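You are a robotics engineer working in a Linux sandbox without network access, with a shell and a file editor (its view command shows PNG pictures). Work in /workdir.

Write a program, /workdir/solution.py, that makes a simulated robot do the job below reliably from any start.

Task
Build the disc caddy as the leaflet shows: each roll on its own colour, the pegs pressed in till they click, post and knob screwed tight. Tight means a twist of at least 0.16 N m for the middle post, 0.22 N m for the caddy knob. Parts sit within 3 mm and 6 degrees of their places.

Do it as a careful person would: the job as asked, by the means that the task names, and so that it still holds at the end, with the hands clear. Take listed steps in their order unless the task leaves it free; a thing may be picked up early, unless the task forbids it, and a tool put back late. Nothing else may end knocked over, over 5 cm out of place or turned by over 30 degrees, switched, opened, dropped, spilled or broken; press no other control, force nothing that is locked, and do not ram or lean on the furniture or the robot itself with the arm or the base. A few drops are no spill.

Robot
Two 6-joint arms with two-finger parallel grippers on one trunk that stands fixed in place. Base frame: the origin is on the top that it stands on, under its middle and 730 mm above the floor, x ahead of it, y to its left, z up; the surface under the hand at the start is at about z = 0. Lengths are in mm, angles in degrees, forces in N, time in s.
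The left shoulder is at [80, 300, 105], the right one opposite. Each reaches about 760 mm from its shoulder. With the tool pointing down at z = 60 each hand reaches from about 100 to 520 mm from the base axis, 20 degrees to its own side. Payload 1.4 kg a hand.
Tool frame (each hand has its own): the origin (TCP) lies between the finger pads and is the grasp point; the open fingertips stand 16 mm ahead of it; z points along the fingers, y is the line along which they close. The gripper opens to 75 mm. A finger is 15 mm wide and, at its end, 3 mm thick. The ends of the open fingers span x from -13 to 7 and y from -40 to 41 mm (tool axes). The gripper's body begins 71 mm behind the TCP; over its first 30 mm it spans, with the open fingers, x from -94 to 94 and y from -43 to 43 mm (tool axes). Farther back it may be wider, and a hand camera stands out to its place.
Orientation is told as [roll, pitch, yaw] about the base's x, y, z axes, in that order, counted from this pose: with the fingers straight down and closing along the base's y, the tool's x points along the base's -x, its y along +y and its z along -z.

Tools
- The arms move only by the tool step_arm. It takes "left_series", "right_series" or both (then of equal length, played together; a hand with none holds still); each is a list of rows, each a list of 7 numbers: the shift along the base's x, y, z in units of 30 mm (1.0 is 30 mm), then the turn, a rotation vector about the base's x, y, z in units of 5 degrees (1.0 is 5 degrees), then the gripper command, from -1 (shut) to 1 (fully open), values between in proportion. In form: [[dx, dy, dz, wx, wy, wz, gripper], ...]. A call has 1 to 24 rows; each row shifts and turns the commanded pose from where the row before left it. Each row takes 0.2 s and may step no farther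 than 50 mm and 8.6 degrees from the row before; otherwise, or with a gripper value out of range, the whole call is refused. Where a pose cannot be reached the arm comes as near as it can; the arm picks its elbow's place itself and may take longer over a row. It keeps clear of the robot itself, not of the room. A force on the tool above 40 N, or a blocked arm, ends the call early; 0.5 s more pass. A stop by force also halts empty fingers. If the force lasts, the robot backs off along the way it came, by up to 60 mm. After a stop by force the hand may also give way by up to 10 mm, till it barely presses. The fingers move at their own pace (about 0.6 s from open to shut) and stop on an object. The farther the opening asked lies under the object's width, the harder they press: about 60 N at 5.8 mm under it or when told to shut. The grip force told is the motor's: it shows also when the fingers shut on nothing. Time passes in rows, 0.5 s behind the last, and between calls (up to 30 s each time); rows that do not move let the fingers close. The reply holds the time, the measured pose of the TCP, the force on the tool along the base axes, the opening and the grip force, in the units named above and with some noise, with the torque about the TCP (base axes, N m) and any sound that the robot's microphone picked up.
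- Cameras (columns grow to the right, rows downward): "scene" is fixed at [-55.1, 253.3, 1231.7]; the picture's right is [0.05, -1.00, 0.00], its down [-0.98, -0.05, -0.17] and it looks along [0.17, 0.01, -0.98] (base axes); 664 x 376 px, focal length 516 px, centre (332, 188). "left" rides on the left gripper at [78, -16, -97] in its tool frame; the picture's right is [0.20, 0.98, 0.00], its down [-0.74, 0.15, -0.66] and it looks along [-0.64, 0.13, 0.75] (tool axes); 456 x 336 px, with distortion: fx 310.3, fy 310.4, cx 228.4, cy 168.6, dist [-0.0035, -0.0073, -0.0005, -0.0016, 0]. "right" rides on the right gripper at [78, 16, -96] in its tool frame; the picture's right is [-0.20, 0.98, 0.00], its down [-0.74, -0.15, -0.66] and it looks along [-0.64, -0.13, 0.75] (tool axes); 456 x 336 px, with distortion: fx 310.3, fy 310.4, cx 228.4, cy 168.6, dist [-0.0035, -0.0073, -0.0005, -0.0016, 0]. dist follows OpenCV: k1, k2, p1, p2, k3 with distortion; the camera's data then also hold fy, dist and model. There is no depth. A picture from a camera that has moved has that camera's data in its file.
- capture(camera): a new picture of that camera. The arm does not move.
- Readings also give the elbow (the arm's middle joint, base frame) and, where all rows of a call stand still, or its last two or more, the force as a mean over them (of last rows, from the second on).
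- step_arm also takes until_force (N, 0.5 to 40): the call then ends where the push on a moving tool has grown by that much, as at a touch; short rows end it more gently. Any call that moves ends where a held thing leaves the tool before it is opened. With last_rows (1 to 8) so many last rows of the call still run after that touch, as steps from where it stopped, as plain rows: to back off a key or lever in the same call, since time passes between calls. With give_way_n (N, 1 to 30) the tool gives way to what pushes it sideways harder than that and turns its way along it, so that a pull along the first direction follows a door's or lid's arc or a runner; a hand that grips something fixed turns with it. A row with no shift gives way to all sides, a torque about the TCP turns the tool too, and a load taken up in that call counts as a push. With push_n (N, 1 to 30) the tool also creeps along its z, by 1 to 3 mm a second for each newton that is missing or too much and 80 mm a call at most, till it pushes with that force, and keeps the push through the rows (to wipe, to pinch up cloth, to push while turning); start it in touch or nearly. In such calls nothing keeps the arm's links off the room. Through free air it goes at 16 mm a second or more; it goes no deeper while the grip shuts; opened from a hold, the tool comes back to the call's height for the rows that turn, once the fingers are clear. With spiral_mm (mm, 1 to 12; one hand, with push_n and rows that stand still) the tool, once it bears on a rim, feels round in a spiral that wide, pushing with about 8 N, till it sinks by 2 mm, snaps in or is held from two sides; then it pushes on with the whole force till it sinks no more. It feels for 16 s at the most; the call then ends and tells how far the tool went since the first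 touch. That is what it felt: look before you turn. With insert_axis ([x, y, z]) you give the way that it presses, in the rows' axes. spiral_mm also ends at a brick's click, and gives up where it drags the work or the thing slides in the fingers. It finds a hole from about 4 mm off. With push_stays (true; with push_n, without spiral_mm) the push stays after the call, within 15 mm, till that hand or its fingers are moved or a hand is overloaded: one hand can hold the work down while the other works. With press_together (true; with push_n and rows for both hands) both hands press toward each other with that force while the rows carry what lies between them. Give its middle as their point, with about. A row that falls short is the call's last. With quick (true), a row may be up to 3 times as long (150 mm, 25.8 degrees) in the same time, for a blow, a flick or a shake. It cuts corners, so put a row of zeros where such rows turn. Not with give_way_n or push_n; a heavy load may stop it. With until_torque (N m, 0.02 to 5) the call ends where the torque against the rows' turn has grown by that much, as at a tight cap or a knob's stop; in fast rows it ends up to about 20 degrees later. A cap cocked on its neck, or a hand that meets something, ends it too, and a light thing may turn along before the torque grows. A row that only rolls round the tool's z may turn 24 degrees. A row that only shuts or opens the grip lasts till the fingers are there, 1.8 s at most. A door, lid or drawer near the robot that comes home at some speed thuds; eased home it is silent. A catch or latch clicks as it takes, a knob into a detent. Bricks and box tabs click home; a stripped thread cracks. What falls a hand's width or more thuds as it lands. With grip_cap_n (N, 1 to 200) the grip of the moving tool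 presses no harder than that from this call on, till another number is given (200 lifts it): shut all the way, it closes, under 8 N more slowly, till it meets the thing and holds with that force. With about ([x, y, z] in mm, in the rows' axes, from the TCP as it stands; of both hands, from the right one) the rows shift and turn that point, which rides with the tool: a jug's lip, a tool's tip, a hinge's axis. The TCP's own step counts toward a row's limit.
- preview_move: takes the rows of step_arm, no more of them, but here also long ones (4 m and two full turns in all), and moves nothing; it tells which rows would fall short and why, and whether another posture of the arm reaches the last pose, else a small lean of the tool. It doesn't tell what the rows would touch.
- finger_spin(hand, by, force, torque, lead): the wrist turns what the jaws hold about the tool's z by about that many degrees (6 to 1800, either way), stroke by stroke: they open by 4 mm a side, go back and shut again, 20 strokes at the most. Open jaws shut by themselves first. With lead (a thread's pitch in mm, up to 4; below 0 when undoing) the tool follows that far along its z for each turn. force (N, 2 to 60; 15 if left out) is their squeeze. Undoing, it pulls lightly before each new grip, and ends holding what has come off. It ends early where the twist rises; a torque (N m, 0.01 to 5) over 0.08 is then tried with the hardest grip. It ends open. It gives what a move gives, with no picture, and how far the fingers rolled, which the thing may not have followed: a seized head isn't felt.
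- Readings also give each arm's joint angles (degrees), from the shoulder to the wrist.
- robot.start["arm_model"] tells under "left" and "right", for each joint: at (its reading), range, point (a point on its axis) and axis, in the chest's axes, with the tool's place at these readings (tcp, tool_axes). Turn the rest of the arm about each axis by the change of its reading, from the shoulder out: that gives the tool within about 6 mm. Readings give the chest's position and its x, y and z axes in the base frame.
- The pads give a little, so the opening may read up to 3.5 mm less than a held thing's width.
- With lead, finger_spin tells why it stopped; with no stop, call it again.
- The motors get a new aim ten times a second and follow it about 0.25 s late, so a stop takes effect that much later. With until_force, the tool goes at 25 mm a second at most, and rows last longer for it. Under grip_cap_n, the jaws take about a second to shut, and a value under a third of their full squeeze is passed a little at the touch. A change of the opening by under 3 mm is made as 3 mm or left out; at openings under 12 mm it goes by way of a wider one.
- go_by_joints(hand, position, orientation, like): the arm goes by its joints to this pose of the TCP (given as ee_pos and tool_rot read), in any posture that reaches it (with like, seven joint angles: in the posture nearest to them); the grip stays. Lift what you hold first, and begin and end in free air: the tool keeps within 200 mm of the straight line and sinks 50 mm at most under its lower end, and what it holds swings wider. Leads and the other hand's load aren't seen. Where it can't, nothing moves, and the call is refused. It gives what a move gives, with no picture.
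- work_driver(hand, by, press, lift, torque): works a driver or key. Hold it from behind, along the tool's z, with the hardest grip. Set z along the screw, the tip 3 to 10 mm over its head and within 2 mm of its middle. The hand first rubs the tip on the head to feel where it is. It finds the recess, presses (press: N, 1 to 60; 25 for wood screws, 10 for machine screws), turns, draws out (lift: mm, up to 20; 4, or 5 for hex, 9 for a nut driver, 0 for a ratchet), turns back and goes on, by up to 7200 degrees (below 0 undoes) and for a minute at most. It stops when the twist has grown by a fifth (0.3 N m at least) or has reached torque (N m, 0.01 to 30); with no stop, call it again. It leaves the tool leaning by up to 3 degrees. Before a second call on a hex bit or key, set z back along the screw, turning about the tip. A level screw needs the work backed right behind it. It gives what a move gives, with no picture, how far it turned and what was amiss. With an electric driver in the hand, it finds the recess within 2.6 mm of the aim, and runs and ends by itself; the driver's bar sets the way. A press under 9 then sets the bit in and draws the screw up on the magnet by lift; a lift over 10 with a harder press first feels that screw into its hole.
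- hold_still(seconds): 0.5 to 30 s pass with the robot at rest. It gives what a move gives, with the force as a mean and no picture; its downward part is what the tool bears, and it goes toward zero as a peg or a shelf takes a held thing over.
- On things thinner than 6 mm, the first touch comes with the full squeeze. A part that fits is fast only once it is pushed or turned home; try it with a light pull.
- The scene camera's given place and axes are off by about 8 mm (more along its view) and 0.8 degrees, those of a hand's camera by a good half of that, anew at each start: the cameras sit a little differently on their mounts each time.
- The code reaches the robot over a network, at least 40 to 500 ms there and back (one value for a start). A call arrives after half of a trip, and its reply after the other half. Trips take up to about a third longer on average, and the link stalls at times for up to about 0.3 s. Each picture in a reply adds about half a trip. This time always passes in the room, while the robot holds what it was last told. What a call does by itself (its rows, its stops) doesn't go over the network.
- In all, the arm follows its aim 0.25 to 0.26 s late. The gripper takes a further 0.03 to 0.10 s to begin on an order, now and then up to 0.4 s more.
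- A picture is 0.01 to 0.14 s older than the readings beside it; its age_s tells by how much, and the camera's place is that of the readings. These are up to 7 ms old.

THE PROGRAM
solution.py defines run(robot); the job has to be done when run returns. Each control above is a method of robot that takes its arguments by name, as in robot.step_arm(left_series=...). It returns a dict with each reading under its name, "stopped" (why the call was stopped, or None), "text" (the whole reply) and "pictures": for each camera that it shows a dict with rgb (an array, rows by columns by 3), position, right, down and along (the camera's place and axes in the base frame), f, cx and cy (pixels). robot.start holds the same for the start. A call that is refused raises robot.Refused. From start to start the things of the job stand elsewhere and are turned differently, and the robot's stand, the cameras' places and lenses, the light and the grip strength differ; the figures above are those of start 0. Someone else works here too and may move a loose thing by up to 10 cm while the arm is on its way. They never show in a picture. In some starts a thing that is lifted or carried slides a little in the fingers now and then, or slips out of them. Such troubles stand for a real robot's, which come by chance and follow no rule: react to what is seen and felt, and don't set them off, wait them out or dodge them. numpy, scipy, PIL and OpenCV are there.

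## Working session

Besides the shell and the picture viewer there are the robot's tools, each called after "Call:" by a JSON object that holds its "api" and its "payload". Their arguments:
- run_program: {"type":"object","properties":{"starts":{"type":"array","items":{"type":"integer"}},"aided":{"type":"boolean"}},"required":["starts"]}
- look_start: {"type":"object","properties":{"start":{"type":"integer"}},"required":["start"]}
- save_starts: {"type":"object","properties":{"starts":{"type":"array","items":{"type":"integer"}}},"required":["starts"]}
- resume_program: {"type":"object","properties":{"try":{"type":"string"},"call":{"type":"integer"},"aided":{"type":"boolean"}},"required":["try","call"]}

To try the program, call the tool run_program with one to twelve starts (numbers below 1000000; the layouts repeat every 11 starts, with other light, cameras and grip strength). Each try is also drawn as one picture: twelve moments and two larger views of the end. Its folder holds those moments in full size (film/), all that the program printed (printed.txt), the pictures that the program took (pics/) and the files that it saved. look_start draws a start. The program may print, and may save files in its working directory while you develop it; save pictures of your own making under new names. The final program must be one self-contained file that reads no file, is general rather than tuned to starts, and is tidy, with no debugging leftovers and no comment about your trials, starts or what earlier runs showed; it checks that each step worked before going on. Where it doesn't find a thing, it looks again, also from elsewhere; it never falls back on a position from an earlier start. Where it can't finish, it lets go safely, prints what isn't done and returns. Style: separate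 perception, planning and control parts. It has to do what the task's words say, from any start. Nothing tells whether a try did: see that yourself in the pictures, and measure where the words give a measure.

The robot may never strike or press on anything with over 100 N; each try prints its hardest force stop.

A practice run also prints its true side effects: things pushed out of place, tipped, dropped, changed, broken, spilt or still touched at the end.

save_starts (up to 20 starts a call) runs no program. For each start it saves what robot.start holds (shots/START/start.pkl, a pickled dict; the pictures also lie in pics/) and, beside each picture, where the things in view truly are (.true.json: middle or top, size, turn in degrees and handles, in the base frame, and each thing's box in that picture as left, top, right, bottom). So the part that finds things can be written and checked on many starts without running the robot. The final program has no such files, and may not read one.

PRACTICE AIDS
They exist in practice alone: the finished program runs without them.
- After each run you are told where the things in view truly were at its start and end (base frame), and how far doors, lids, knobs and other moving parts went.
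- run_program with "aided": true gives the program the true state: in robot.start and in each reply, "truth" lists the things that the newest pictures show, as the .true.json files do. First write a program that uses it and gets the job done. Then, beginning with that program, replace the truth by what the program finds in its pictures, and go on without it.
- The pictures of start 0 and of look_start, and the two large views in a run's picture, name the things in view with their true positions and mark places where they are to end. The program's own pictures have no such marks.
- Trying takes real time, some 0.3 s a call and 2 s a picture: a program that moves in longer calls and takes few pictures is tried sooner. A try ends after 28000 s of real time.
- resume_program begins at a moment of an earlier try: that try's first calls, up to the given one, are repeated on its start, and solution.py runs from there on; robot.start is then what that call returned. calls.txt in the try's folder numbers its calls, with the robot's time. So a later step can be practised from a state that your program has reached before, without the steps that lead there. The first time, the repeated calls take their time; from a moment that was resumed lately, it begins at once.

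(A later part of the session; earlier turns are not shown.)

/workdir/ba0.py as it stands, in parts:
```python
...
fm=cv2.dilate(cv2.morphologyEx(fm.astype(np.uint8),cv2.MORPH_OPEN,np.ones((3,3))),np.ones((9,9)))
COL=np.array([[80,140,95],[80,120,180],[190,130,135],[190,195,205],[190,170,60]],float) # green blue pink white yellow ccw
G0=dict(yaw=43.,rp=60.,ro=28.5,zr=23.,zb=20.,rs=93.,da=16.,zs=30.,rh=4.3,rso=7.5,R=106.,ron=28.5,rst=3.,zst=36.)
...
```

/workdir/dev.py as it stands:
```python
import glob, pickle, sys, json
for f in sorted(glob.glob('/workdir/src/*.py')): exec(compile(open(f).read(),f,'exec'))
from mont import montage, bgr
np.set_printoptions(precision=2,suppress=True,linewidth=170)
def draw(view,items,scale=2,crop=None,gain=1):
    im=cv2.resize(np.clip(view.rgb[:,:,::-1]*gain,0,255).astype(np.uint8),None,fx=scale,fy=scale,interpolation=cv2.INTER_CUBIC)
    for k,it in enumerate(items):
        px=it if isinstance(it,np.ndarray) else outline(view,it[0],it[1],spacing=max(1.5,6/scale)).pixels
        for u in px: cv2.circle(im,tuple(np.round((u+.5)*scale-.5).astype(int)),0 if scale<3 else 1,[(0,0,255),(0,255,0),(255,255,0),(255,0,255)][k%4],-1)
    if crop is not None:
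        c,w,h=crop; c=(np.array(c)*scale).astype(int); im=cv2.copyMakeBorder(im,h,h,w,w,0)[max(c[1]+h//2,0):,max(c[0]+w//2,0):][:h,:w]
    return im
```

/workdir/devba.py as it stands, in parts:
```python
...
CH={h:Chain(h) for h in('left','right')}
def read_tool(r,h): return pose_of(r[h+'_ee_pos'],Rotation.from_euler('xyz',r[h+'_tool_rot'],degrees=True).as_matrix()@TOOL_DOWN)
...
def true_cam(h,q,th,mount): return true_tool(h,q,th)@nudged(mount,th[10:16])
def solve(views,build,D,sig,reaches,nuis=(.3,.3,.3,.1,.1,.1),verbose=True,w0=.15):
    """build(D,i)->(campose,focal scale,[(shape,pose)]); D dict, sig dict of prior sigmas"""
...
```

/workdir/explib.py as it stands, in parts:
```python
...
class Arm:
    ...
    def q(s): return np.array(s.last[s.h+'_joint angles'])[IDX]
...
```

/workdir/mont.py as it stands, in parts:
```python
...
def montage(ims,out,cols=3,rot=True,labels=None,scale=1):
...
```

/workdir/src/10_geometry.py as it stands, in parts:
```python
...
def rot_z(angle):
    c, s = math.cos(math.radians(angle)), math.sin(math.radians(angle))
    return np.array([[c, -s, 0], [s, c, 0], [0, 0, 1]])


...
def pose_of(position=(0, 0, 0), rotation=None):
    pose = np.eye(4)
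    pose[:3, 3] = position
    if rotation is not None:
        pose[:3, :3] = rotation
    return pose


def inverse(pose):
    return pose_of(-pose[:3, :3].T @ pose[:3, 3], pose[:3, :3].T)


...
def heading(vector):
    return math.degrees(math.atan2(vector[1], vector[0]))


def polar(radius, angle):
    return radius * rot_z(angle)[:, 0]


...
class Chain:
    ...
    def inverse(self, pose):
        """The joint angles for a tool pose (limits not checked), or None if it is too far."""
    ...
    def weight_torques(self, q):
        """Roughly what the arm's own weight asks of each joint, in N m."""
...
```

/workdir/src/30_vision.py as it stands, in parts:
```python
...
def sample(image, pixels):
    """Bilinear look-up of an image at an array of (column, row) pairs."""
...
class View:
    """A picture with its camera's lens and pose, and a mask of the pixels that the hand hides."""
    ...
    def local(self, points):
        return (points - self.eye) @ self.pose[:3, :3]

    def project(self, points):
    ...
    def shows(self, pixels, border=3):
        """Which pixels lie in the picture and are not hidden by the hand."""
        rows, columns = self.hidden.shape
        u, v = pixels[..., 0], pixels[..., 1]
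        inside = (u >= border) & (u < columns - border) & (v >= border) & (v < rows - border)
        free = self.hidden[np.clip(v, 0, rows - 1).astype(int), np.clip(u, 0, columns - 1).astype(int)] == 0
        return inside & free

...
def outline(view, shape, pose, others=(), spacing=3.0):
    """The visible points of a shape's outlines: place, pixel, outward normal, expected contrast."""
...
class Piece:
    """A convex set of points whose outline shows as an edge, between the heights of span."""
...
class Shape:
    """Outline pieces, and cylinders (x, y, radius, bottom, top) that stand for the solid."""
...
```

View /workdir/tmp/a.png

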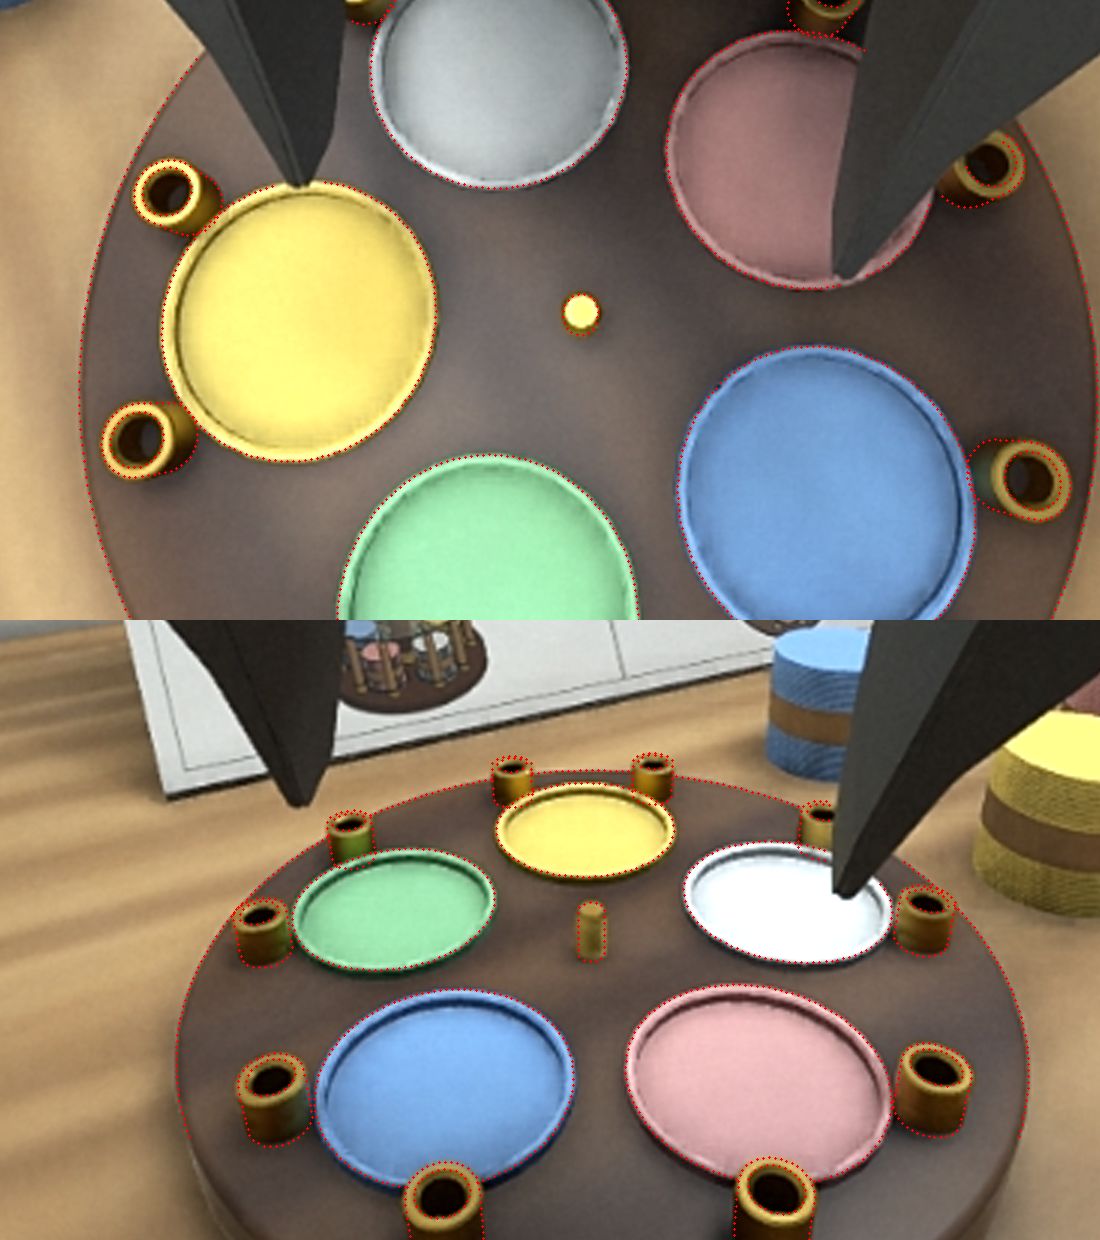

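```bash
cd /workdir && cat > m3.py <<'E'
exec(open('/workdir/devba.py').read())
import functools
_,th,B,mount=pickle.load(open('tmp/m1.pkl','rb'))
L=pickle.load(open('runs/004_start8/log.pkl','rb'))+pickle.load(open('runs/005_start8/log.pkl','rb'))
def get(tag,idx=None):
    S=[l for l in L if l['kind']=='shot' and l['tag']==tag and l['cam']=='left']
    if idx is not None: S=[S[i] for i in idx]
    return [View(s['pic'],true_cam('left',CH['left'].inverse(read_tool(s['r'],'left')),th,mount)) for s in S]
def fitpart(views,mk,dims,xy,free=None,reaches=(14,10,8,6,4,3),name=''):
    P=[v.pose.copy() for v in views]; D=dict(dims,x=xy[0],y=xy[1]); mk=functools.lru_cache(99)(mk)
    def build(D,i): return P[i],1,[(mk(*[D[k] for k in dims]),pose_of([D['x'],D['y'],0]))]
    D=solve(views,build,D,dict(x=10,y=10),reaches,verbose=False)
    print(name,end=' ');D=solve(views,build,D,dict(x=10,y=10,**{k:2 for k in free or dims}),(5,4,3,3,2,2,2),nuis=(.5,.5,.3,.15,.15,.15))
    ims=[]
    for i,v in enumerate(views[:4]):
        it=build(D,i)[2]; px=outline(v,*it[0]).pixels; sz=np.ptp(px,axis=0).max(); sc=int(np.clip(330/sz,1,7))
        ims.append(draw(v,it,sc,((px.max(0)+px.min(0))/2,360,360),1.5))
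    return ims
T=turned_piece
def post(r,zf,zb,rr,zt,rf): return Shape([T([(rf,0),(rf,zf)],span=(-1,zf-1)),T([(r,zf),(r,zb)]),T([(rr,zb),(rr,zt)])],[(0,0,r,0,zb),(0,0,rr,zb,zt)])
def knob(rn,zn,r1,r2,z2,r3,z3,r4,z4,r5): return Shape([T([(rn,0),(rn,zn)]),T([(r1,zn),(r2,z2),(r3,z3),(r4,z4),(r5,37)])],[(0,0,r1,zn,35)])
def lid(R,zd,r,zh,rb): return Shape([T([(R,0),(R,zd)]),T([(r,zd),(r,zh)]),T([(r,zh)]),T([(rb,zh)])],[(0,0,r,0,zh)])
def collar(r,h,rb): return Shape([T([(r,0),(r,h)]),T([(rb,h)])],[(0,0,r,0,h)])
def roll(r,h,z1,z2): return Shape([T([(r,0),(r,h)]),T([(r,h)]),T([(r,z1)]),T([(r,z2)])],[(0,0,r,0,h)])
ims=[]
ims+=fitpart(get('post'),post,dict(r=14,zf=14,zb=95,rr=4,zt=143,rf=13),(322,-191),name='post')[:4]
ims+=fitpart(get('post')+get('fing',[5]),knob,dict(rn=10,zn=12,r1=15,r2=18,z2=21,r3=17.5,z3=29,r4=13,z4=34.5,r5=5),(267,-205),name='knob',free='rn zn r1 r2 r3 r4 r5'.split())[:4]
ims+=fitpart(get('lid'),lid,dict(R=104,zd=4,r=18,zh=26,rb=4.5),(417,446),name='lid')[:2]
ims+=fitpart(get('fing',[5])+get('post',[2]),collar,dict(r=13,h=16,rb=4.5),(389,-75),name='collar')[:1]
ims+=fitpart(get('fing',[0,1]),roll,dict(r=25,h=48,z1=17,z2=31),(299,-93),name='roll')[:1]
montage(ims,'tmp/a.png',cols=4)
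E
time python m3.py
```

```text
post x=321.11(0.76) y=-192.93(1.39) r=13.85(0.11) zf=14.01(1.28) zb=95.33(0.73) rr=3.97(0.06) zt=142.46(0.45) rf=13.00(2.00) | med 0.19 nuis [0.41 0.36 0.08 0.12 0.09 0.16]
knob x=264.51(0.39) y=-205.64(0.55) rn=11.69(0.13) zn=15.95(0.35) r1=16.47(0.24) r2=17.94(0.13) r3=17.82(0.11) r4=13.00(2.00) r5=5.00(2.00) | med 0.181 nuis [0.33 0.27 0.09 0.14 0.09 0.11]
lid x=414.35(0.54) y=445.96(0.38) R=103.30(0.50) zd=5.46(0.64) r=19.93(0.10) zh=26.58(0.53) rb=4.54(0.07) | med 0.201 nuis [0.31 0.22 0.31 0.05 0.08 0.06]
collar x=388.61(0.95) y=-74.29(0.71) r=13.11(0.13) h=14.82(0.42) rb=4.35(0.17) | med 0.154 nuis [0.05 0.22 0.04 0.07 0.04 0.06]
roll x=298.50(0.64) y=-93.79(0.63) r=25.09(0.09) h=48.33(0.19) z1=17.01(0.25) z2=31.02(0.23) | med 0.078 nuis [0.01 0.02 0.02 0.   0.01 0.  ]
real	0m2.449s
user	0m1.776s
sys	0m0.340s
```

View /workdir/tmp/a.png

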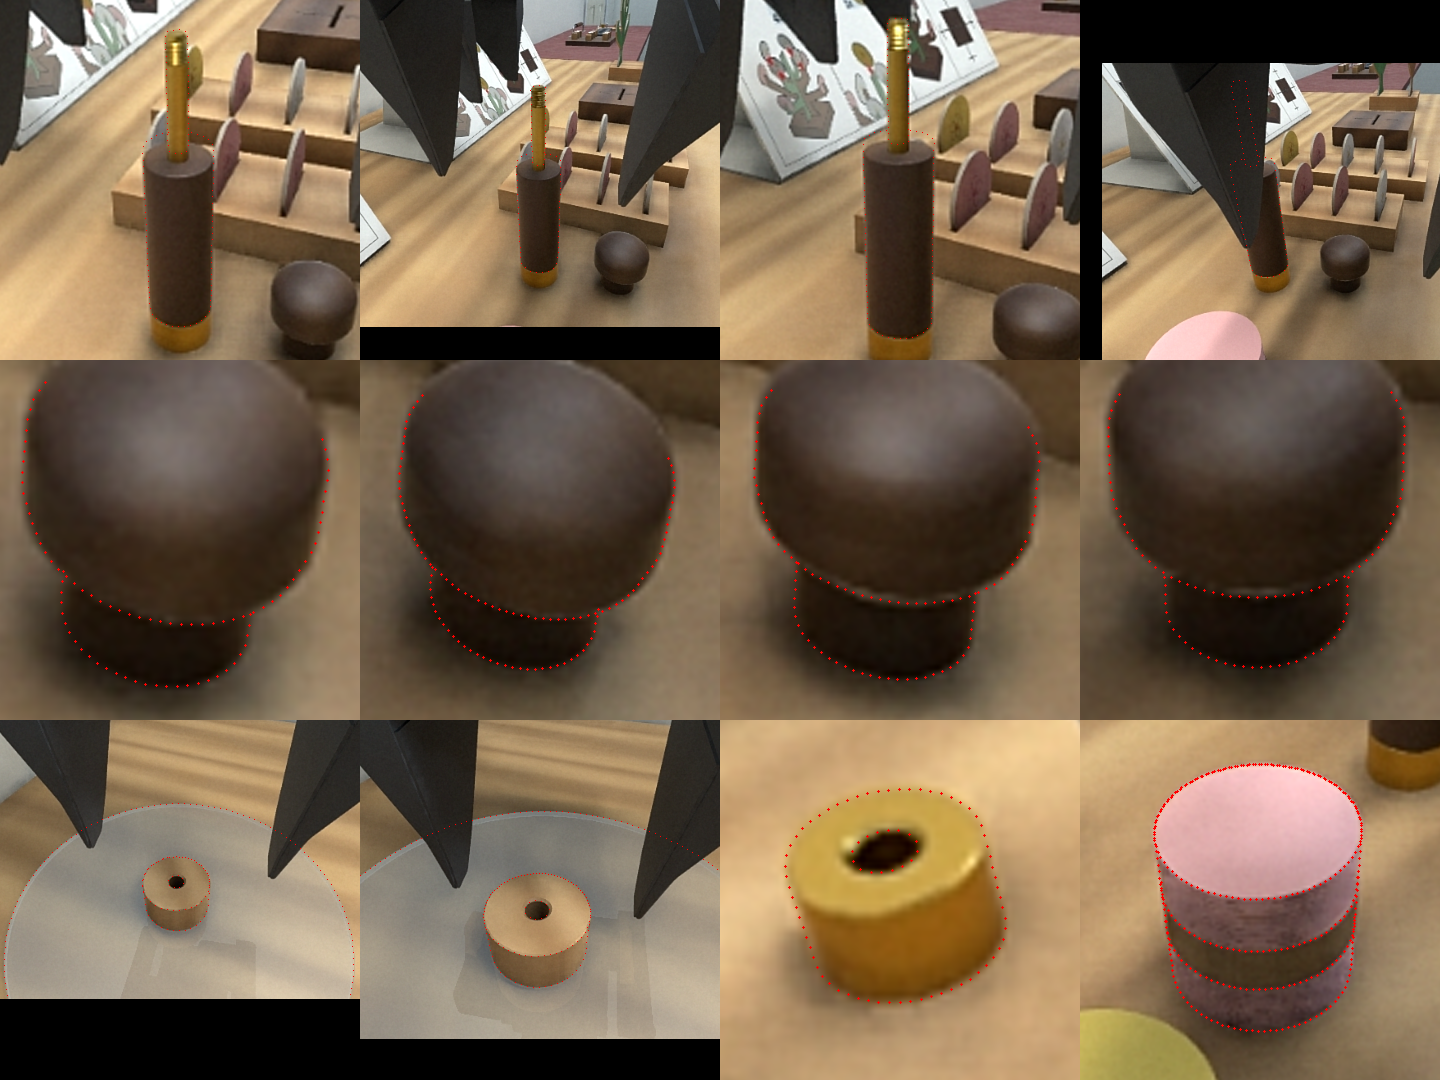

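```bash
cd /workdir && cat > m4.py <<'E'
src=open('m3.py').read(); exec(src[:src.index('ims=[]\nims+=')])
views=get('pegs'); P=[v.pose.copy() for v in views]
@functools.lru_cache(99)
def rack(r,zt,zd,zr,a,b,pa,pb):
    Ps=[];C=[]
    for i in range(5):
        for j in(-.5,.5):
            c=((i-2)*pa,j*pb); Ps.append(T([(r,zr)]+[(r*np.cos(t),zd+(zt-zd)*np.sin(t)) for t in np.linspace(0,1.5,5)],c)); C.append((*c,r-1,zr,zd))
    Ps.append(Piece(np.array([[x,y,zr] for x in(-a,a) for y in(-b,b)])))
    Ps.append(Piece(np.array([[x,y,z] for x in(-a,a) for y in(-b,b) for z in(0,zr)]),span=(-1,1)))
    return Shape(Ps,C)
dims=dict(r=6,zt=89,zd=83,zr=26,a=100,b=44,pa=40,pb=48); D=dict(dims,x=196,y=445,yaw=113)
def build(D,i): return P[i],1,[(rack(*[D[k] for k in dims]),pose_of([D['x'],D['y'],0],rot_z(D['yaw'])))]
D=solve(views,build,D,dict(x=10,y=10,yaw=2),(8,6,4,3))
D=solve(views,build,D,dict(x=10,y=10,yaw=2,r=1,zt=2,zd=2,zr=6,a=6,b=6,pa=.3,pb=.3),(8,8,6,6,5,4,3,3,2,2))
montage([draw(views[i],build(D,i)[2],2,((228,110),740,440),1.6) for i in range(4)],'tmp/a.png',cols=2)
for s in range(11):
    seen={}
    for k in (s,s+11):
        for f in glob.glob(f'shots/{k}/pics/*.true.json'):
            for t in json.load(open(f))['things']:
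                if not any(w in t['name'] for w in('peg','roll','blossom')) or 'rack' in t['name']: seen[(t['name'],tuple(np.round(np.array(t['centre'])/20)))]=t
    print(s,'; '.join(f"{t['name']} {[int(c) for c in t['centre']]}"+(f" {[int(c) for c in t['size']]} {int(t['yaw'])}" if any(w in t['name'] for w in('rack','leaf','card')) else '') for t in seen.values()))
E
time python m4.py
```

```text
x=193.64(0.18) y=444.29(0.18) yaw=113.09(0.05) | med 0.554 nuis [0.56 0.45 1.05 0.16 0.24 0.15]
x=194.06(0.20) y=443.58(0.19) yaw=113.03(0.05) r=5.96(0.01) zt=90.36(0.17) zd=83.51(0.22) zr=18.18(0.16) a=100.23(0.12) b=42.15(0.06) pa=40.08(0.04) pb=48.04(0.06) | med 0.179 nuis [0.48 0.27 0.29 0.09 0.08 0.09]
0 caddy base [283, 427, 18]; caddy lid [321, 715, 13]; brass collar [365, 179, 8]
1 caddy base [271, 271, 18]; caddy lid [434, 539, 13]; brass collar [376, -11, 8]; middle post [372, -87, 72]; caddy knob [248, -73, 19]
2 caddy base [322, 357, 18]; caddy lid [427, 602, 13]; brass collar [354, 70, 8]
3 caddy base [297, 276, 18]; caddy lid [401, 532, 13]; brass collar [393, 35, 8]
4 caddy base [318, 265, 18]; caddy lid [432, 516, 13]; brass collar [397, 6, 8]
5 caddy base [298, 257, 18]; caddy lid [414, 531, 13]; brass collar [436, 86, 8]
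6 caddy base [248, 312, 18]; caddy lid [385, 576, 13]; brass collar [352, 52, 8]
7 caddy base [281, 265, 18]; caddy lid [406, 522, 13]; brass collar [399, 4, 8]
8 caddy base [283, 153, 18]; caddy lid [419, 441, 13]; brass collar [385, -79, 8]; middle post [316, -195, 72]; caddy knob [261, -208, 19]
9 caddy base [260, 47, 18]; caddy lid [482, 301, 13]; brass collar [375, -166, 8]
10 caddy base [297, 262, 18]; caddy lid [433, 531, 13]; brass collar [352, -2, 8]; middle post [436, -24, 72]
real	0m2.940s
user	0m2.170s
sys	0m0.227s
```

View /workdir/tmp/a.png

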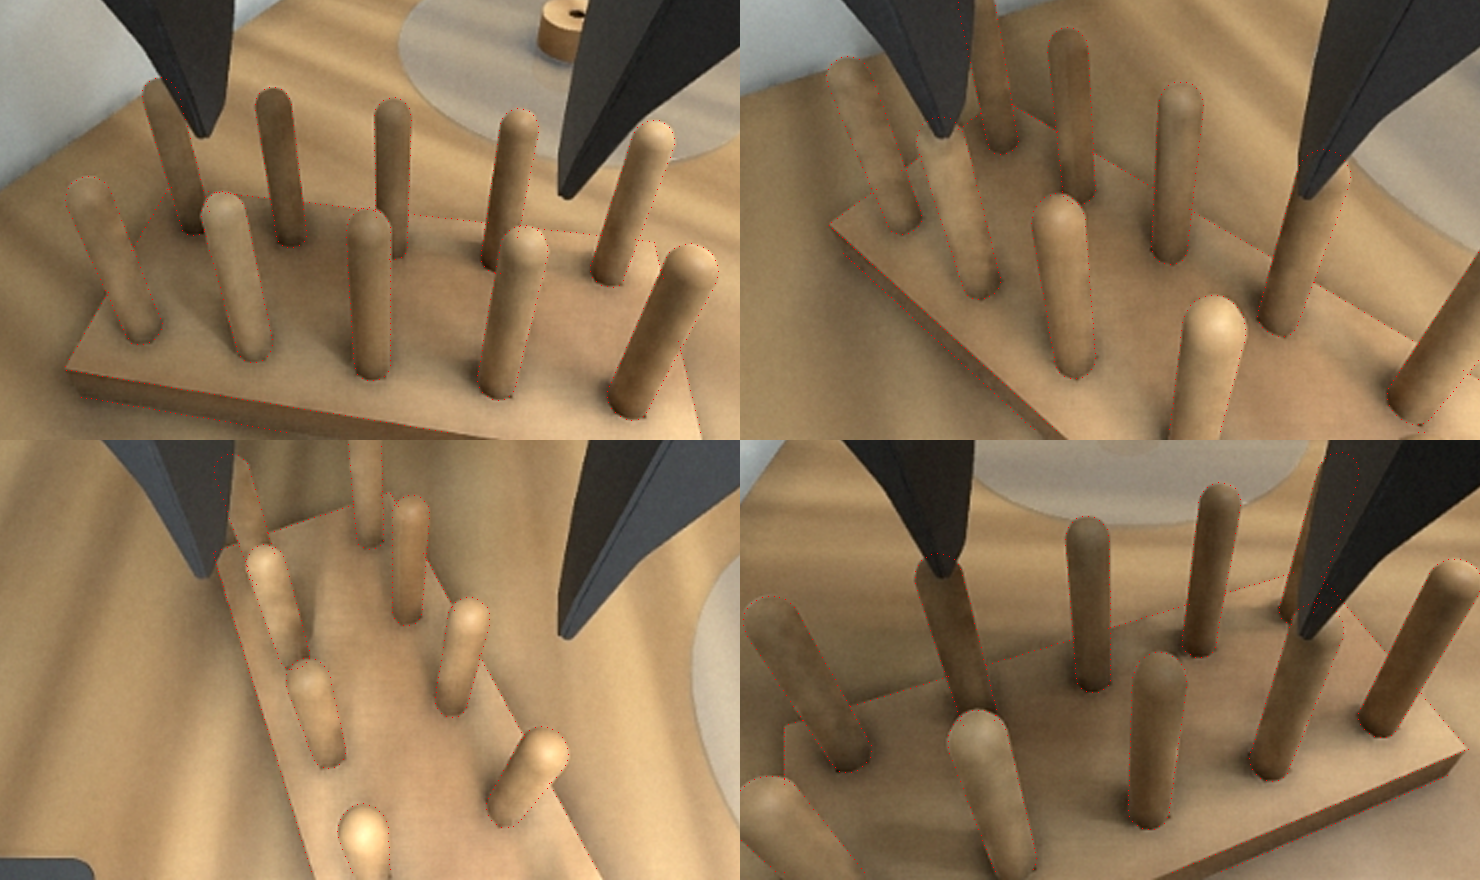

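```bash
cd /workdir && cat > t2.py <<'E'
exec(open('/workdir/devba.py').read())
ch=CH['left']
L=[l for l in pickle.load(open('runs/004_start8/log.pkl','rb')) if l['kind']=='move' and l['hand']=='left']
qc=np.array([ch.inverse(pose_of(l['cp'],l['cR'])) for l in L]); q=np.array([ch.inverse(read_tool(l['r'],'left')) for l in L])
lag=qc-q; d=np.diff(qc,axis=0); tq=np.array([ch.weight_torques(x) for x in q])
for j in range(6):
    ok=abs(d[:,j])>2; A=np.c_[np.sign(d[ok,j]),np.ones(ok.sum()),tq[1:][ok,j],np.sign(d[ok,j])*abs(tq[1:][ok,j])]
    c=np.linalg.lstsq(A[:,:3],lag[1:][ok,j],rcond=None)[0]; print(j,ok.sum(),c,(lag[1:][ok,j]-A[:,:3]@c).std(), 'tq',tq[:,j].min().round(1),tq[:,j].max().round(1))
for i in range(len(L)):
    if i and abs(d[i-1]).max()<1.5: print(i,'dcmd',d[i-1],'dq',q[i]-q[i-1],'lag',lag[i])
E
python t2.py | head -60
```

```text
0 34 [ 0.16 -0.02  0.  ] 0.1361818882621462 tq 0.0 0.0
1 42 [ 0.31  0.09 -0.03] 0.21278405358754598 tq 1.2 10.2
2 40 [ 0.27  1.42 -0.26] 0.23673063594384766 tq 4.8 5.9
3 44 [0.25 0.09 0.21] 0.18807332705372473 tq -0.5 0.5
4 32 [ 0.26  0.04 -0.17] 0.15275628176636968 tq -0.3 0.3
5 45 [ 0.27  0.   11.53] 0.2101255125558447 tq -0.0 0.0
42 dcmd [-0.07  0.13 -0.15  0.02  0.   -0.07] dq [-0.08  0.25 -0.05 -0.   -0.01 -0.08] lag [ 0.13  0.26 -0.23  0.09  0.2   0.43]
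43 dcmd [-0.07  0.13 -0.15  0.02  0.   -0.07] dq [-0.04 -0.01  0.01 -0.   -0.   -0.04] lag [ 0.1   0.39 -0.39  0.11  0.2   0.4 ]
44 dcmd [-0.07  0.13 -0.15  0.02  0.   -0.07] dq [-0.04  0.21 -0.04  0.04 -0.01  0.06] lag [ 0.08  0.31 -0.49  0.09  0.2   0.28]
45 dcmd [-0.07  0.13 -0.15  0.02  0.   -0.07] dq [ 0.01  0.34 -0.38  0.03 -0.    0.01] lag [-0.    0.09 -0.27  0.08  0.2   0.2 ]
46 dcmd [-0.07  0.13 -0.15  0.02  0.   -0.07] dq [-0.14  0.01 -0.12  0.01  0.   -0.04] lag [ 0.07  0.21 -0.3   0.09  0.2   0.17]
47 dcmd [-0.07  0.13 -0.15  0.02  0.   -0.07] dq [ 0.   -0.   -0.02  0.02  0.    0.  ] lag [-0.    0.34 -0.42  0.09  0.2   0.1 ]
48 dcmd [-0.07  0.13 -0.15  0.02  0.   -0.07] dq [-0.06  0.27 -0.27  0.   -0.   -0.06] lag [-0.02  0.2  -0.3   0.11  0.2   0.08]
49 dcmd [-0.07  0.13 -0.15  0.02  0.   -0.07] dq [ 0.01  0.14 -0.22 -0.01  0.    0.01] lag [-0.09  0.19 -0.23  0.15  0.2   0.01]
50 dcmd [ 0.07 -0.13  0.15 -0.02  0.    0.07] dq [-0.01  0.02 -0.02  0.   -0.   -0.01] lag [-0.01  0.05 -0.06  0.12  0.2   0.09]
51 dcmd [ 0.07 -0.13  0.15 -0.02  0.    0.07] dq [-0.01 -0.07  0.07 -0.1   0.   -0.01] lag [ 0.06 -0.01  0.02  0.19  0.19  0.16]
52 dcmd [ 0.07 -0.13  0.15 -0.02  0.    0.07] dq [ 0.06  0.06 -0.07  0.12 -0.    0.06] lag [ 0.07 -0.19  0.25  0.06  0.2   0.17]
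53 dcmd [ 0.07 -0.13  0.15 -0.02  0.    0.07] dq [ 0.03 -0.01  0.01 -0.    0.    0.03] lag [ 0.12 -0.32  0.39  0.04  0.2   0.22]
54 dcmd [ 0.07 -0.13  0.15 -0.02  0.    0.07] dq [ 0.09 -0.02  0.35 -0.03 -0.01 -0.01] lag [ 0.09 -0.43  0.19  0.05  0.21  0.29]
55 dcmd [ 0.07 -0.13  0.15 -0.02  0.    0.07] dq [ 0.01 -0.18  0.18 -0.01 -0.    0.01] lag [ 0.16 -0.38  0.16  0.03  0.21  0.36]
56 dcmd [ 0.07 -0.13  0.15 -0.02  0.    0.07] dq [ 0.01 -0.02  0.02 -0.   -0.    0.01] lag [ 0.22 -0.49  0.28  0.01  0.21  0.42]
57 dcmd [ 0.07 -0.13  0.15 -0.02  0.    0.07] dq [ 0.02 -0.18  0.39 -0.11 -0.    0.02] lag [ 0.26 -0.43  0.04  0.1   0.21  0.46]
58 dcmd [ 0.07 -0.13  0.15 -0.02  0.    0.07] dq [ 0.07 -0.13  0.11  0.02 -0.    0.07] lag [ 0.26 -0.43  0.08  0.06  0.21  0.46]
59 dcmd [ 0.07 -0.13  0.15 -0.02  0.    0.07] dq [0. 0. 0. 0. 0. 0.] lag [ 0.33 -0.56  0.23  0.04  0.21  0.53]
60 dcmd [-0.11 -0.08  0.1  -0.01  0.   -0.11] dq [-0.02 -0.29  0.28 -0.08  0.   -0.02] lag [ 0.25 -0.34  0.04  0.11  0.21  0.45]
61 dcmd [-0.11 -0.08  0.09 -0.01  0.   -0.11] dq [-0.05 -0.12  0.07  0.05  0.   -0.05] lag [ 0.18 -0.31  0.07  0.05  0.21  0.38]
62 dcmd [-0.11 -0.08  0.09 -0.01  0.   -0.11] dq [0. 0. 0. 0. 0. 0.] lag [ 0.08 -0.39  0.16  0.04  0.21  0.28]
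63 dcmd [-0.11 -0.08  0.09 -0.01  0.   -0.11] dq [-0.1  -0.07  0.16  0.   -0.   -0.  ] lag [ 0.07 -0.4   0.09  0.02  0.21  0.17]
64 dcmd [-0.11 -0.08  0.09 -0.01  0.   -0.11] dq [-0.1  -0.2   0.12 -0.02  0.   -0.1 ] lag [ 0.06 -0.28  0.06  0.03  0.21  0.16]
65 dcmd [-0.11 -0.08  0.09 -0.01  0.   -0.11] dq [0. 0. 0. 0. 0. 0.] lag [-0.05 -0.36  0.16  0.02  0.21  0.05]
66 dcmd [-0.11 -0.08  0.09 -0.01  0.   -0.11] dq [-0.03  0.06 -0.04 -0.01  0.   -0.03] lag [-0.14 -0.5   0.29  0.02  0.21 -0.04]
67 dcmd [-0.11 -0.08  0.09 -0.01  0.   -0.11] dq [-0.08 -0.18  0.27 -0.1   0.   -0.08] lag [-0.17 -0.41  0.11  0.1   0.21 -0.07]
68 dcmd [ 0.11  0.08 -0.09  0.01  0.    0.11] dq [ 0.01  0.07 -0.07  0.09 -0.    0.01] lag [-0.07 -0.4   0.09  0.02  0.21  0.03]
69 dcmd [ 0.11  0.08 -0.09  0.01  0.    0.11] dq [ 0.06  0.02 -0.02  0.   -0.    0.06] lag [-0.01 -0.34  0.01  0.03  0.21  0.09]
70 dcmd [ 0.11  0.08 -0.09  0.01  0.    0.11] dq [ 0.06  0.01 -0.01  0.    0.   -0.04] lag [ 0.04 -0.26 -0.07  0.04  0.21  0.24]
71 dcmd [ 0.11  0.08 -0.09  0.01  0.    0.11] dq [0. 0. 0. 0. 0. 0.] lag [ 0.15 -0.18 -0.17  0.05  0.21  0.35]
72 dcmd [ 0.11  0.08 -0.09  0.01  0.    0.11] dq [ 0.15 -0.01 -0.13 -0.05  0.01  0.15] lag [ 0.11 -0.08 -0.13  0.12  0.2   0.31]
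73 dcmd [ 0.11  0.08 -0.09  0.01  0.    0.11] dq [0. 0. 0. 0. 0. 0.] lag [ 0.22 -0.   -0.22  0.13  0.2   0.42]
74 dcmd [ 0.11  0.08 -0.09  0.01  0.    0.11] dq [ 0.07  0.08 -0.07 -0.01 -0.    0.07] lag [ 0.26  0.   -0.25  0.16  0.2   0.46]
75 dcmd [ 0.11  0.08 -0.1   0.01  0.    0.11] dq [ 0.08  0.01 -0.29 -0.02  0.01  0.08] lag [ 0.29  0.07 -0.05  0.19  0.19  0.49]
76 dcmd [ 0.11  0.08 -0.1   0.01  0.    0.11] dq [ 0.21 -0.01 -0.04  0.04  0.    0.11] lag [ 0.19  0.16 -0.11  0.15  0.19  0.49]
77 dcmd [ 0.11  0.08 -0.1   0.01  0.    0.11] dq [ 0.02  0.09 -0.    0.01 -0.    0.02] lag [ 0.27  0.15 -0.2   0.16  0.2   0.57]
78 dcmd [ 0.   -0.02 -0.14  0.16  0.    0.  ] dq [0. 0. 0. 0. 0. 0.] lag [ 0.27  0.14 -0.35  0.32  0.2   0.57]
79 dcmd [ 0.   -0.01 -0.14  0.16  0.    0.  ] dq [ 0.    0.06 -0.25  0.19  0.    0.  ] lag [ 0.27  0.06 -0.24  0.28  0.2   0.57]
80 dcmd [ 0.   -0.01 -0.14  0.16  0.    0.  ] dq [ 0.02  0.01 -0.01  0.    0.    0.02] lag [ 0.26  0.03 -0.37  0.44  0.2   0.56]
81 dcmd [ 0.   -0.01 -0.14  0.16  0.    0.  ] dq [-0.03 -0.01 -0.21  0.23 -0.   -0.03] lag [ 0.28  0.04 -0.3   0.37  0.2   0.58]
82 dcmd [ 0.   -0.01 -0.14  0.16  0.    0.  ] dq [ 0.   -0.04  0.04  0.1  -0.    0.  ] lag [ 0.28  0.06 -0.48  0.43  0.2   0.58]
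83 dcmd [ 0.   -0.01 -0.14  0.16  0.    0.  ] dq [ 0.01  0.07 -0.39  0.22  0.    0.01] lag [ 0.27 -0.02 -0.23  0.36  0.2   0.57]
84 dcmd [ 0.   -0.01 -0.14  0.16  0.    0.  ] dq [-0.01 -0.04 -0.23  0.37 -0.   -0.01] lag [ 0.28  0.   -0.14  0.15  0.2   0.58]
85 dcmd [ 0.   -0.01 -0.15  0.16  0.    0.  ] dq [0. 0. 0. 0. 0. 0.] lag [ 0.28 -0.01 -0.29  0.3   0.2   0.58]
86 dcmd [ 0.    0.01  0.15 -0.16  0.    0.  ] dq [ 0.02  0.01 -0.01  0.    0.    0.02] lag [ 0.26 -0.01 -0.13  0.15  0.2   0.56]
87 dcmd [ 0.    0.01  0.14 -0.16  0.    0.  ] dq [ 0.01  0.03 -0.03  0.    0.    0.01] lag [ 0.26 -0.02  0.05 -0.02  0.2   0.56]
88 dcmd [ 0.    0.01  0.14 -0.16  0.    0.  ] dq [ 0.   -0.01  0.02 -0.11  0.    0.  ] lag [ 0.26  0.    0.18 -0.07  0.2   0.56]
89 dcmd [ 0.    0.01  0.14 -0.16  0.    0.  ] dq [-0.01  0.03  0.12 -0.15 -0.   -0.01] lag [ 0.27 -0.02  0.2  -0.07  0.2   0.57]
90 dcmd [ 0.    0.01  0.14 -0.16  0.    0.  ] dq [-0.07 -0.07  0.15 -0.18  0.   -0.07] lag [ 0.34  0.06  0.19 -0.04  0.19  0.64]
91 dcmd [ 0.    0.01  0.14 -0.16  0.    0.  ] dq [0. 0. 0. 0. 0. 0.] lag [ 0.34  0.08  0.33 -0.2   0.19  0.64]
92 dcmd [ 0.    0.01  0.14 -0.16  0.    0.  ] dq [ 0.1  -0.02  0.13 -0.12  0.    0.1 ] lag [ 0.24  0.11  0.34 -0.24  0.19  0.54]
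93 dcmd [ 0.    0.02  0.14 -0.16  0.    0.  ] dq [ 0.04  0.03  0.2  -0.22  0.    0.04] lag [ 0.2   0.1   0.29 -0.17  0.19  0.5 ]
94 dcmd [ 0.    0.02  0.14 -0.16  0.    0.  ] dq [ 0.    0.    0.02 -0.02  0.    0.  ] lag [ 0.2   0.11  0.41 -0.31  0.19  0.5 ]
95 dcmd [ 0.    0.02  0.14 -0.16  0.    0.  ] dq [-0.03  0.05  0.24 -0.18 -0.   -0.03] lag [ 0.23  0.08  0.31 -0.28  0.19  0.53]
```

```bash
cd /workdir && cat > t3.py <<'E'
exec(open('/workdir/devba.py').read())
def opp(c):
    l=np.log(np.asarray(c,float)+6); return np.stack([l.mean(-1),l[...,0]-l[...,1],(l[...,0]+l[...,1])/2-l[...,2]],-1)
for s in range(20):
    st=pickle.load(open(f'shots/{s}/start.pkl','rb')); out=[]
    for cam in('scene','left','right'):
        v=View(st['pictures'][cam]); g=np.stack(np.meshgrid(np.arange(50,450,5.),np.arange(-400,600,5.),[0.]),-1).reshape(-1,3); px=v.project(g); ok=v.shows(px)&(v.local(g)[:,2]>0)
        c=opp(sample(v.rgb,px[ok])); c=c[(c[:,2]>.25)&(c[:,0]>4.1)]
        a=opp(v.rgb[::3,::3].reshape(-1,3)); w=a[(abs(a[:,2])<.25)&(a[:,0]>4.8)]
        out.append(f'{np.median(c,0) if len(c) else None} w{np.median(w,0) if len(w) else None}')
    print(s,*out)
L=pickle.load(open('runs/004_start8/log.pkl','rb'))
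print([int(l['pic']['rgb'].mean()) for l in L if l['kind']=='shot'])
E
python t3.py
```

```text
0 [4.7  0.17 0.35] w[ 5.02 -0.02  0.01] [4.74 0.21 0.43] w[5.06 0.02 0.07] [4.92 0.19 0.4 ] w[5.18 0.01 0.04]
1 [4.47 0.23 0.46] w[4.93 0.03 0.11] [4.43 0.22 0.51] w[4.91 0.01 0.12] [4.73 0.24 0.49] w[4.98 0.04 0.12]
2 [4.4  0.19 0.43] w[ 4.9  -0.02  0.03] [4.56 0.22 0.53] w[4.9  0.03 0.15] [4.68 0.21 0.42] w[5.04 0.01 0.05]
3 [4.65 0.14 0.34] w[ 5.06 -0.08 -0.05] [4.67 0.21 0.42] w[5.12 0.01 0.03] [4.81 0.18 0.4 ] w[ 5.17 -0.01  0.02]
4 [4.57 0.24 0.44] w[5.03 0.03 0.06] [4.48 0.26 0.48] w[4.92 0.06 0.08] [4.81 0.26 0.47] w[5.06 0.08 0.11]
5 [4.75 0.19 0.38] w[ 5.1  -0.01  0.04] [4.82 0.19 0.42] w[5.23 0.   0.04] [4.53 0.16 0.39] w[ 4.97 -0.03  0.01]
6 [4.65 0.2  0.39] w[ 5.04 -0.01  0.  ] [4.64 0.19 0.38] w[ 5.03 -0.01 -0.  ] [4.78 0.16 0.33] w[ 5.01 -0.02 -0.02]
7 [4.43 0.23 0.44] w[4.89 0.02 0.07] [4.47 0.27 0.48] w[4.92 0.07 0.11] [4.53 0.26 0.48] w[4.94 0.07 0.11]
8 [4.73 0.21 0.43] w[ 5.07 -0.    0.04] [4.79 0.17 0.37] w[ 4.87 -0.01  0.02] [4.71 0.21 0.42] w[5.12 0.02 0.04]
9 [4.6  0.23 0.46] w[5.06 0.01 0.05] [4.57 0.22 0.41] w[4.85 0.11 0.18] [4.69 0.19 0.41] w[5.02 0.01 0.06]
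10 [4.45 0.26 0.51] w[4.96 0.05 0.12] [4.47 0.24 0.49] w[4.97 0.04 0.1 ] [4.61 0.23 0.5 ] w[4.94 0.03 0.12]
11 [4.46 0.16 0.4 ] w[ 4.9  -0.06  0.  ] [4.47 0.18 0.41] w[ 4.91 -0.02  0.03] [4.53 0.16 0.39] w[ 4.94 -0.02  0.03]
12 [4.4  0.23 0.46] w[4.94 0.   0.04] [4.44 0.24 0.49] w[4.91 0.03 0.07] [4.6  0.25 0.48] w[4.97 0.04 0.07]
13 [4.48 0.23 0.46] w[4.91 0.01 0.07] [4.5  0.23 0.49] w[4.87 0.03 0.1 ] [4.58 0.23 0.46] w[4.9  0.03 0.09]
14 [4.54 0.16 0.36] w[ 4.93 -0.04 -0.02] [4.36 0.22 0.43] w[4.87 0.01 0.03] [4.59 0.19 0.39] w[4.98 0.   0.01]
15 [4.59 0.22 0.43] w[4.94 0.01 0.04] [4.42 0.25 0.47] w[4.91 0.04 0.07] [4.59 0.17 0.38] w[ 4.96 -0.02  0.  ]
16 [4.61 0.19 0.36] w[ 4.97 -0.01  0.02] [4.64 0.16 0.39] w[ 5.11 -0.03  0.01] [4.8  0.18 0.41] w[ 5.12 -0.01  0.03]
17 [4.59 0.26 0.47] w[5.02 0.05 0.07] [4.67 0.17 0.35] w[ 4.99 -0.02 -0.02] [4.82 0.17 0.34] w[ 5.13 -0.01 -0.01]
18 [4.62 0.2  0.4 ] w[ 4.96 -0.01  0.04] [4.56 0.22 0.45] w[4.98 0.02 0.07] [4.75 0.19 0.42] w[5.1  0.01 0.05]
19 [4.41 0.19 0.38] w[ 4.89 -0.03  0.  ] [4.63 0.16 0.36] w[ 5.03 -0.04 -0.01] [4.56 0.18 0.39] w[ 4.99 -0.01  0.02]
[87, 86, 93, 92, 89, 87, 74, 85, 78, 76, 78, 85, 89, 82, 77, 82, 90, 87, 86, 80, 85, 82, 85, 82, 83, 85, 82, 75, 80, 75, 67, 84, 89, 93, 93, 85, 80, 89, 78, 83, 88, 79, 85, 87, 72, 70, 80, 61, 82, 76, 72, 98, 90, 83]
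```

```bash
cd /workdir && cat > t4.py <<'E'
src=open('m3.py').read(); exec(src[:src.index('ims=[]\nims+=')])
def opp(c):
    l=np.log(np.asarray(c,float)+6); return np.stack([l.mean(-1),l[...,0]-l[...,1],(l[...,0]+l[...,1])/2-l[...,2]],-1)
def tone(name,views,c,pts,yaw=None):
    o=[]
    for v in views:
        P=np.r_[c,0]+np.array(pts,float)@rot_z(heading(v.eye-np.r_[c,0]) if yaw is None else yaw).T; px=v.project(P); ok=v.shows(px)
        o+=list(opp(sample(v.rgb,px[ok])))
    o=np.array(o); print(name,len(o),np.median(o,0),(np.percentile(o,85,0)-np.percentile(o,15,0))/2)
side=lambda r,zs:[polar(r,a)+[0,0,z] for a in(-45,0,45) for z in zs]
top=lambda r,z:[polar(r,a)+[0,0,z] for a in range(0,360,60)]
V=get('base')[:37]
for k,n in enumerate('green blue pink white yellow'.split()): tone(n,V,B[:2]+polar(58,B[3]+72*k)[:2],top(12,23))
tone('basewood',V,B[:2],[polar(r,36+72*k)+[0,0,22] for k in range(5) for r in(30,85)],B[3])
V=get('post')[:3]; tone('post',V,(321.1,-192.9),side(14,(30,50,80))); tone('ferrule',V,(321.1,-192.9),side(14,(5,9)));tone('rod',V,(321.1,-192.9),side(4,(105,115,125)))
tone('knob',V,(264.5,-205.6),side(18,(22,27)));tone('knobtop',V,(264.5,-205.6),top(10,35))
V=get('lid'); c=(414.4,446); tone('hubtop',V,c,top(13,26)); tone('hubside',V,c,side(20,(12,18))); tone('veil',V,c,top(50,4)+top(80,4));tone('table',V,c,top(120,0))
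V=get('fing',[5]); tone('collartop',V,(388.6,-74.3),top(9,16));tone('collarside',V,(388.6,-74.3),side(13,(5,10)))
V=get('fing',[0,1,5])
for n,c in(('pink',(298.5,-93.8)),('blue',(369,-7)),('yellow',(266,-11)),('green',(162,-102))):
    tone(n+'top',V,c,top(14,48));tone(n+'side',V,c,side(25,(9,39)));tone(n+'band',V,c,side(25,(24,)))
V=get('pegs'); tone('peg',V,np.array([194,443.6])+polar(24,23)[:2],side(6,(30,50,70)))
E
python t4.py; df -h /workdir | tail -1; du -sh runs/*
```

```text
green 212 [ 4.82 -0.38  0.08] [0.22 0.02 0.03]
blue 204 [ 4.78 -0.32 -0.45] [0.15 0.02 0.03]
pink 197 [5.   0.23 0.1 ] [0.21 0.01 0.01]
white 192 [ 5.27 -0.06 -0.06] [0.13 0.01 0.02]
yellow 222 [5.04 0.07 0.63] [0.19 0.01 0.02]
basewood 332 [4.17 0.13 0.15] [0.27 0.05 0.07]
post 27 [3.42 0.3  0.5 ] [0.25 0.03 0.08]
ferrule 18 [3.78 0.39 1.42] [0.09 0.02 0.17]
rod 27 [4.05 0.28 1.02] [0.17 0.05 0.34]
knob 18 [3.37 0.29 0.52] [0.09 0.05 0.07]
knobtop 18 [4.15 0.12 0.13] [0.14 0.03 0.03]
hubtop 18 [4.46 0.18 0.39] [0.14 0.02 0.03]
hubside 18 [4.09 0.24 0.52] [0.2  0.03 0.06]
veil 28 [4.55 0.05 0.12] [0.15 0.03 0.04]
table 9 [4.37 0.19 0.4 ] [0.18 0.02 0.03]
collartop 6 [4.57 0.19 0.84] [0.01 0.01 0.01]
collarside 6 [3.8  0.43 1.5 ] [0.06 0.01 0.13]
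pinktop 18 [4.89 0.23 0.11] [0.69 0.11 0.03]
pinkside 18 [4.15 0.27 0.16] [0.38 0.13 0.05]
pinkband 9 [3.81 0.22 0.46] [0.18 0.02 0.04]
bluetop 18 [ 5.15 -0.3  -0.41] [0.04 0.   0.  ]
blueside 18 [ 4.4  -0.28 -0.4 ] [0.17 0.02 0.04]
blueband 9 [3.99 0.27 0.54] [0.09 0.02 0.05]
yellowtop 18 [4.82 0.09 0.68] [0.16 0.   0.01]
yellowside 18 [4.25 0.11 0.7 ] [0.17 0.03 0.04]
yellowband 9 [3.96 0.21 0.52] [0.09 0.03 0.09]
greentop 15 [ 4.89 -0.4   0.04] [0.05 0.01 0.  ]
greenside 18 [ 4.02 -0.35  0.19] [0.12 0.02 0.02]
greenband 9 [3.96 0.26 0.53] [0.05 0.01 0.02]
peg 36 [4.09 0.22 0.46] [0.37 0.02 0.05]
/dev/vda        252G  1.5G   80G   2% /
792K	runs/002_start1
6.3M	runs/003_start8
40M	runs/004_start8
27M	runs/005_start8
8.8M	runs/006_start8
```

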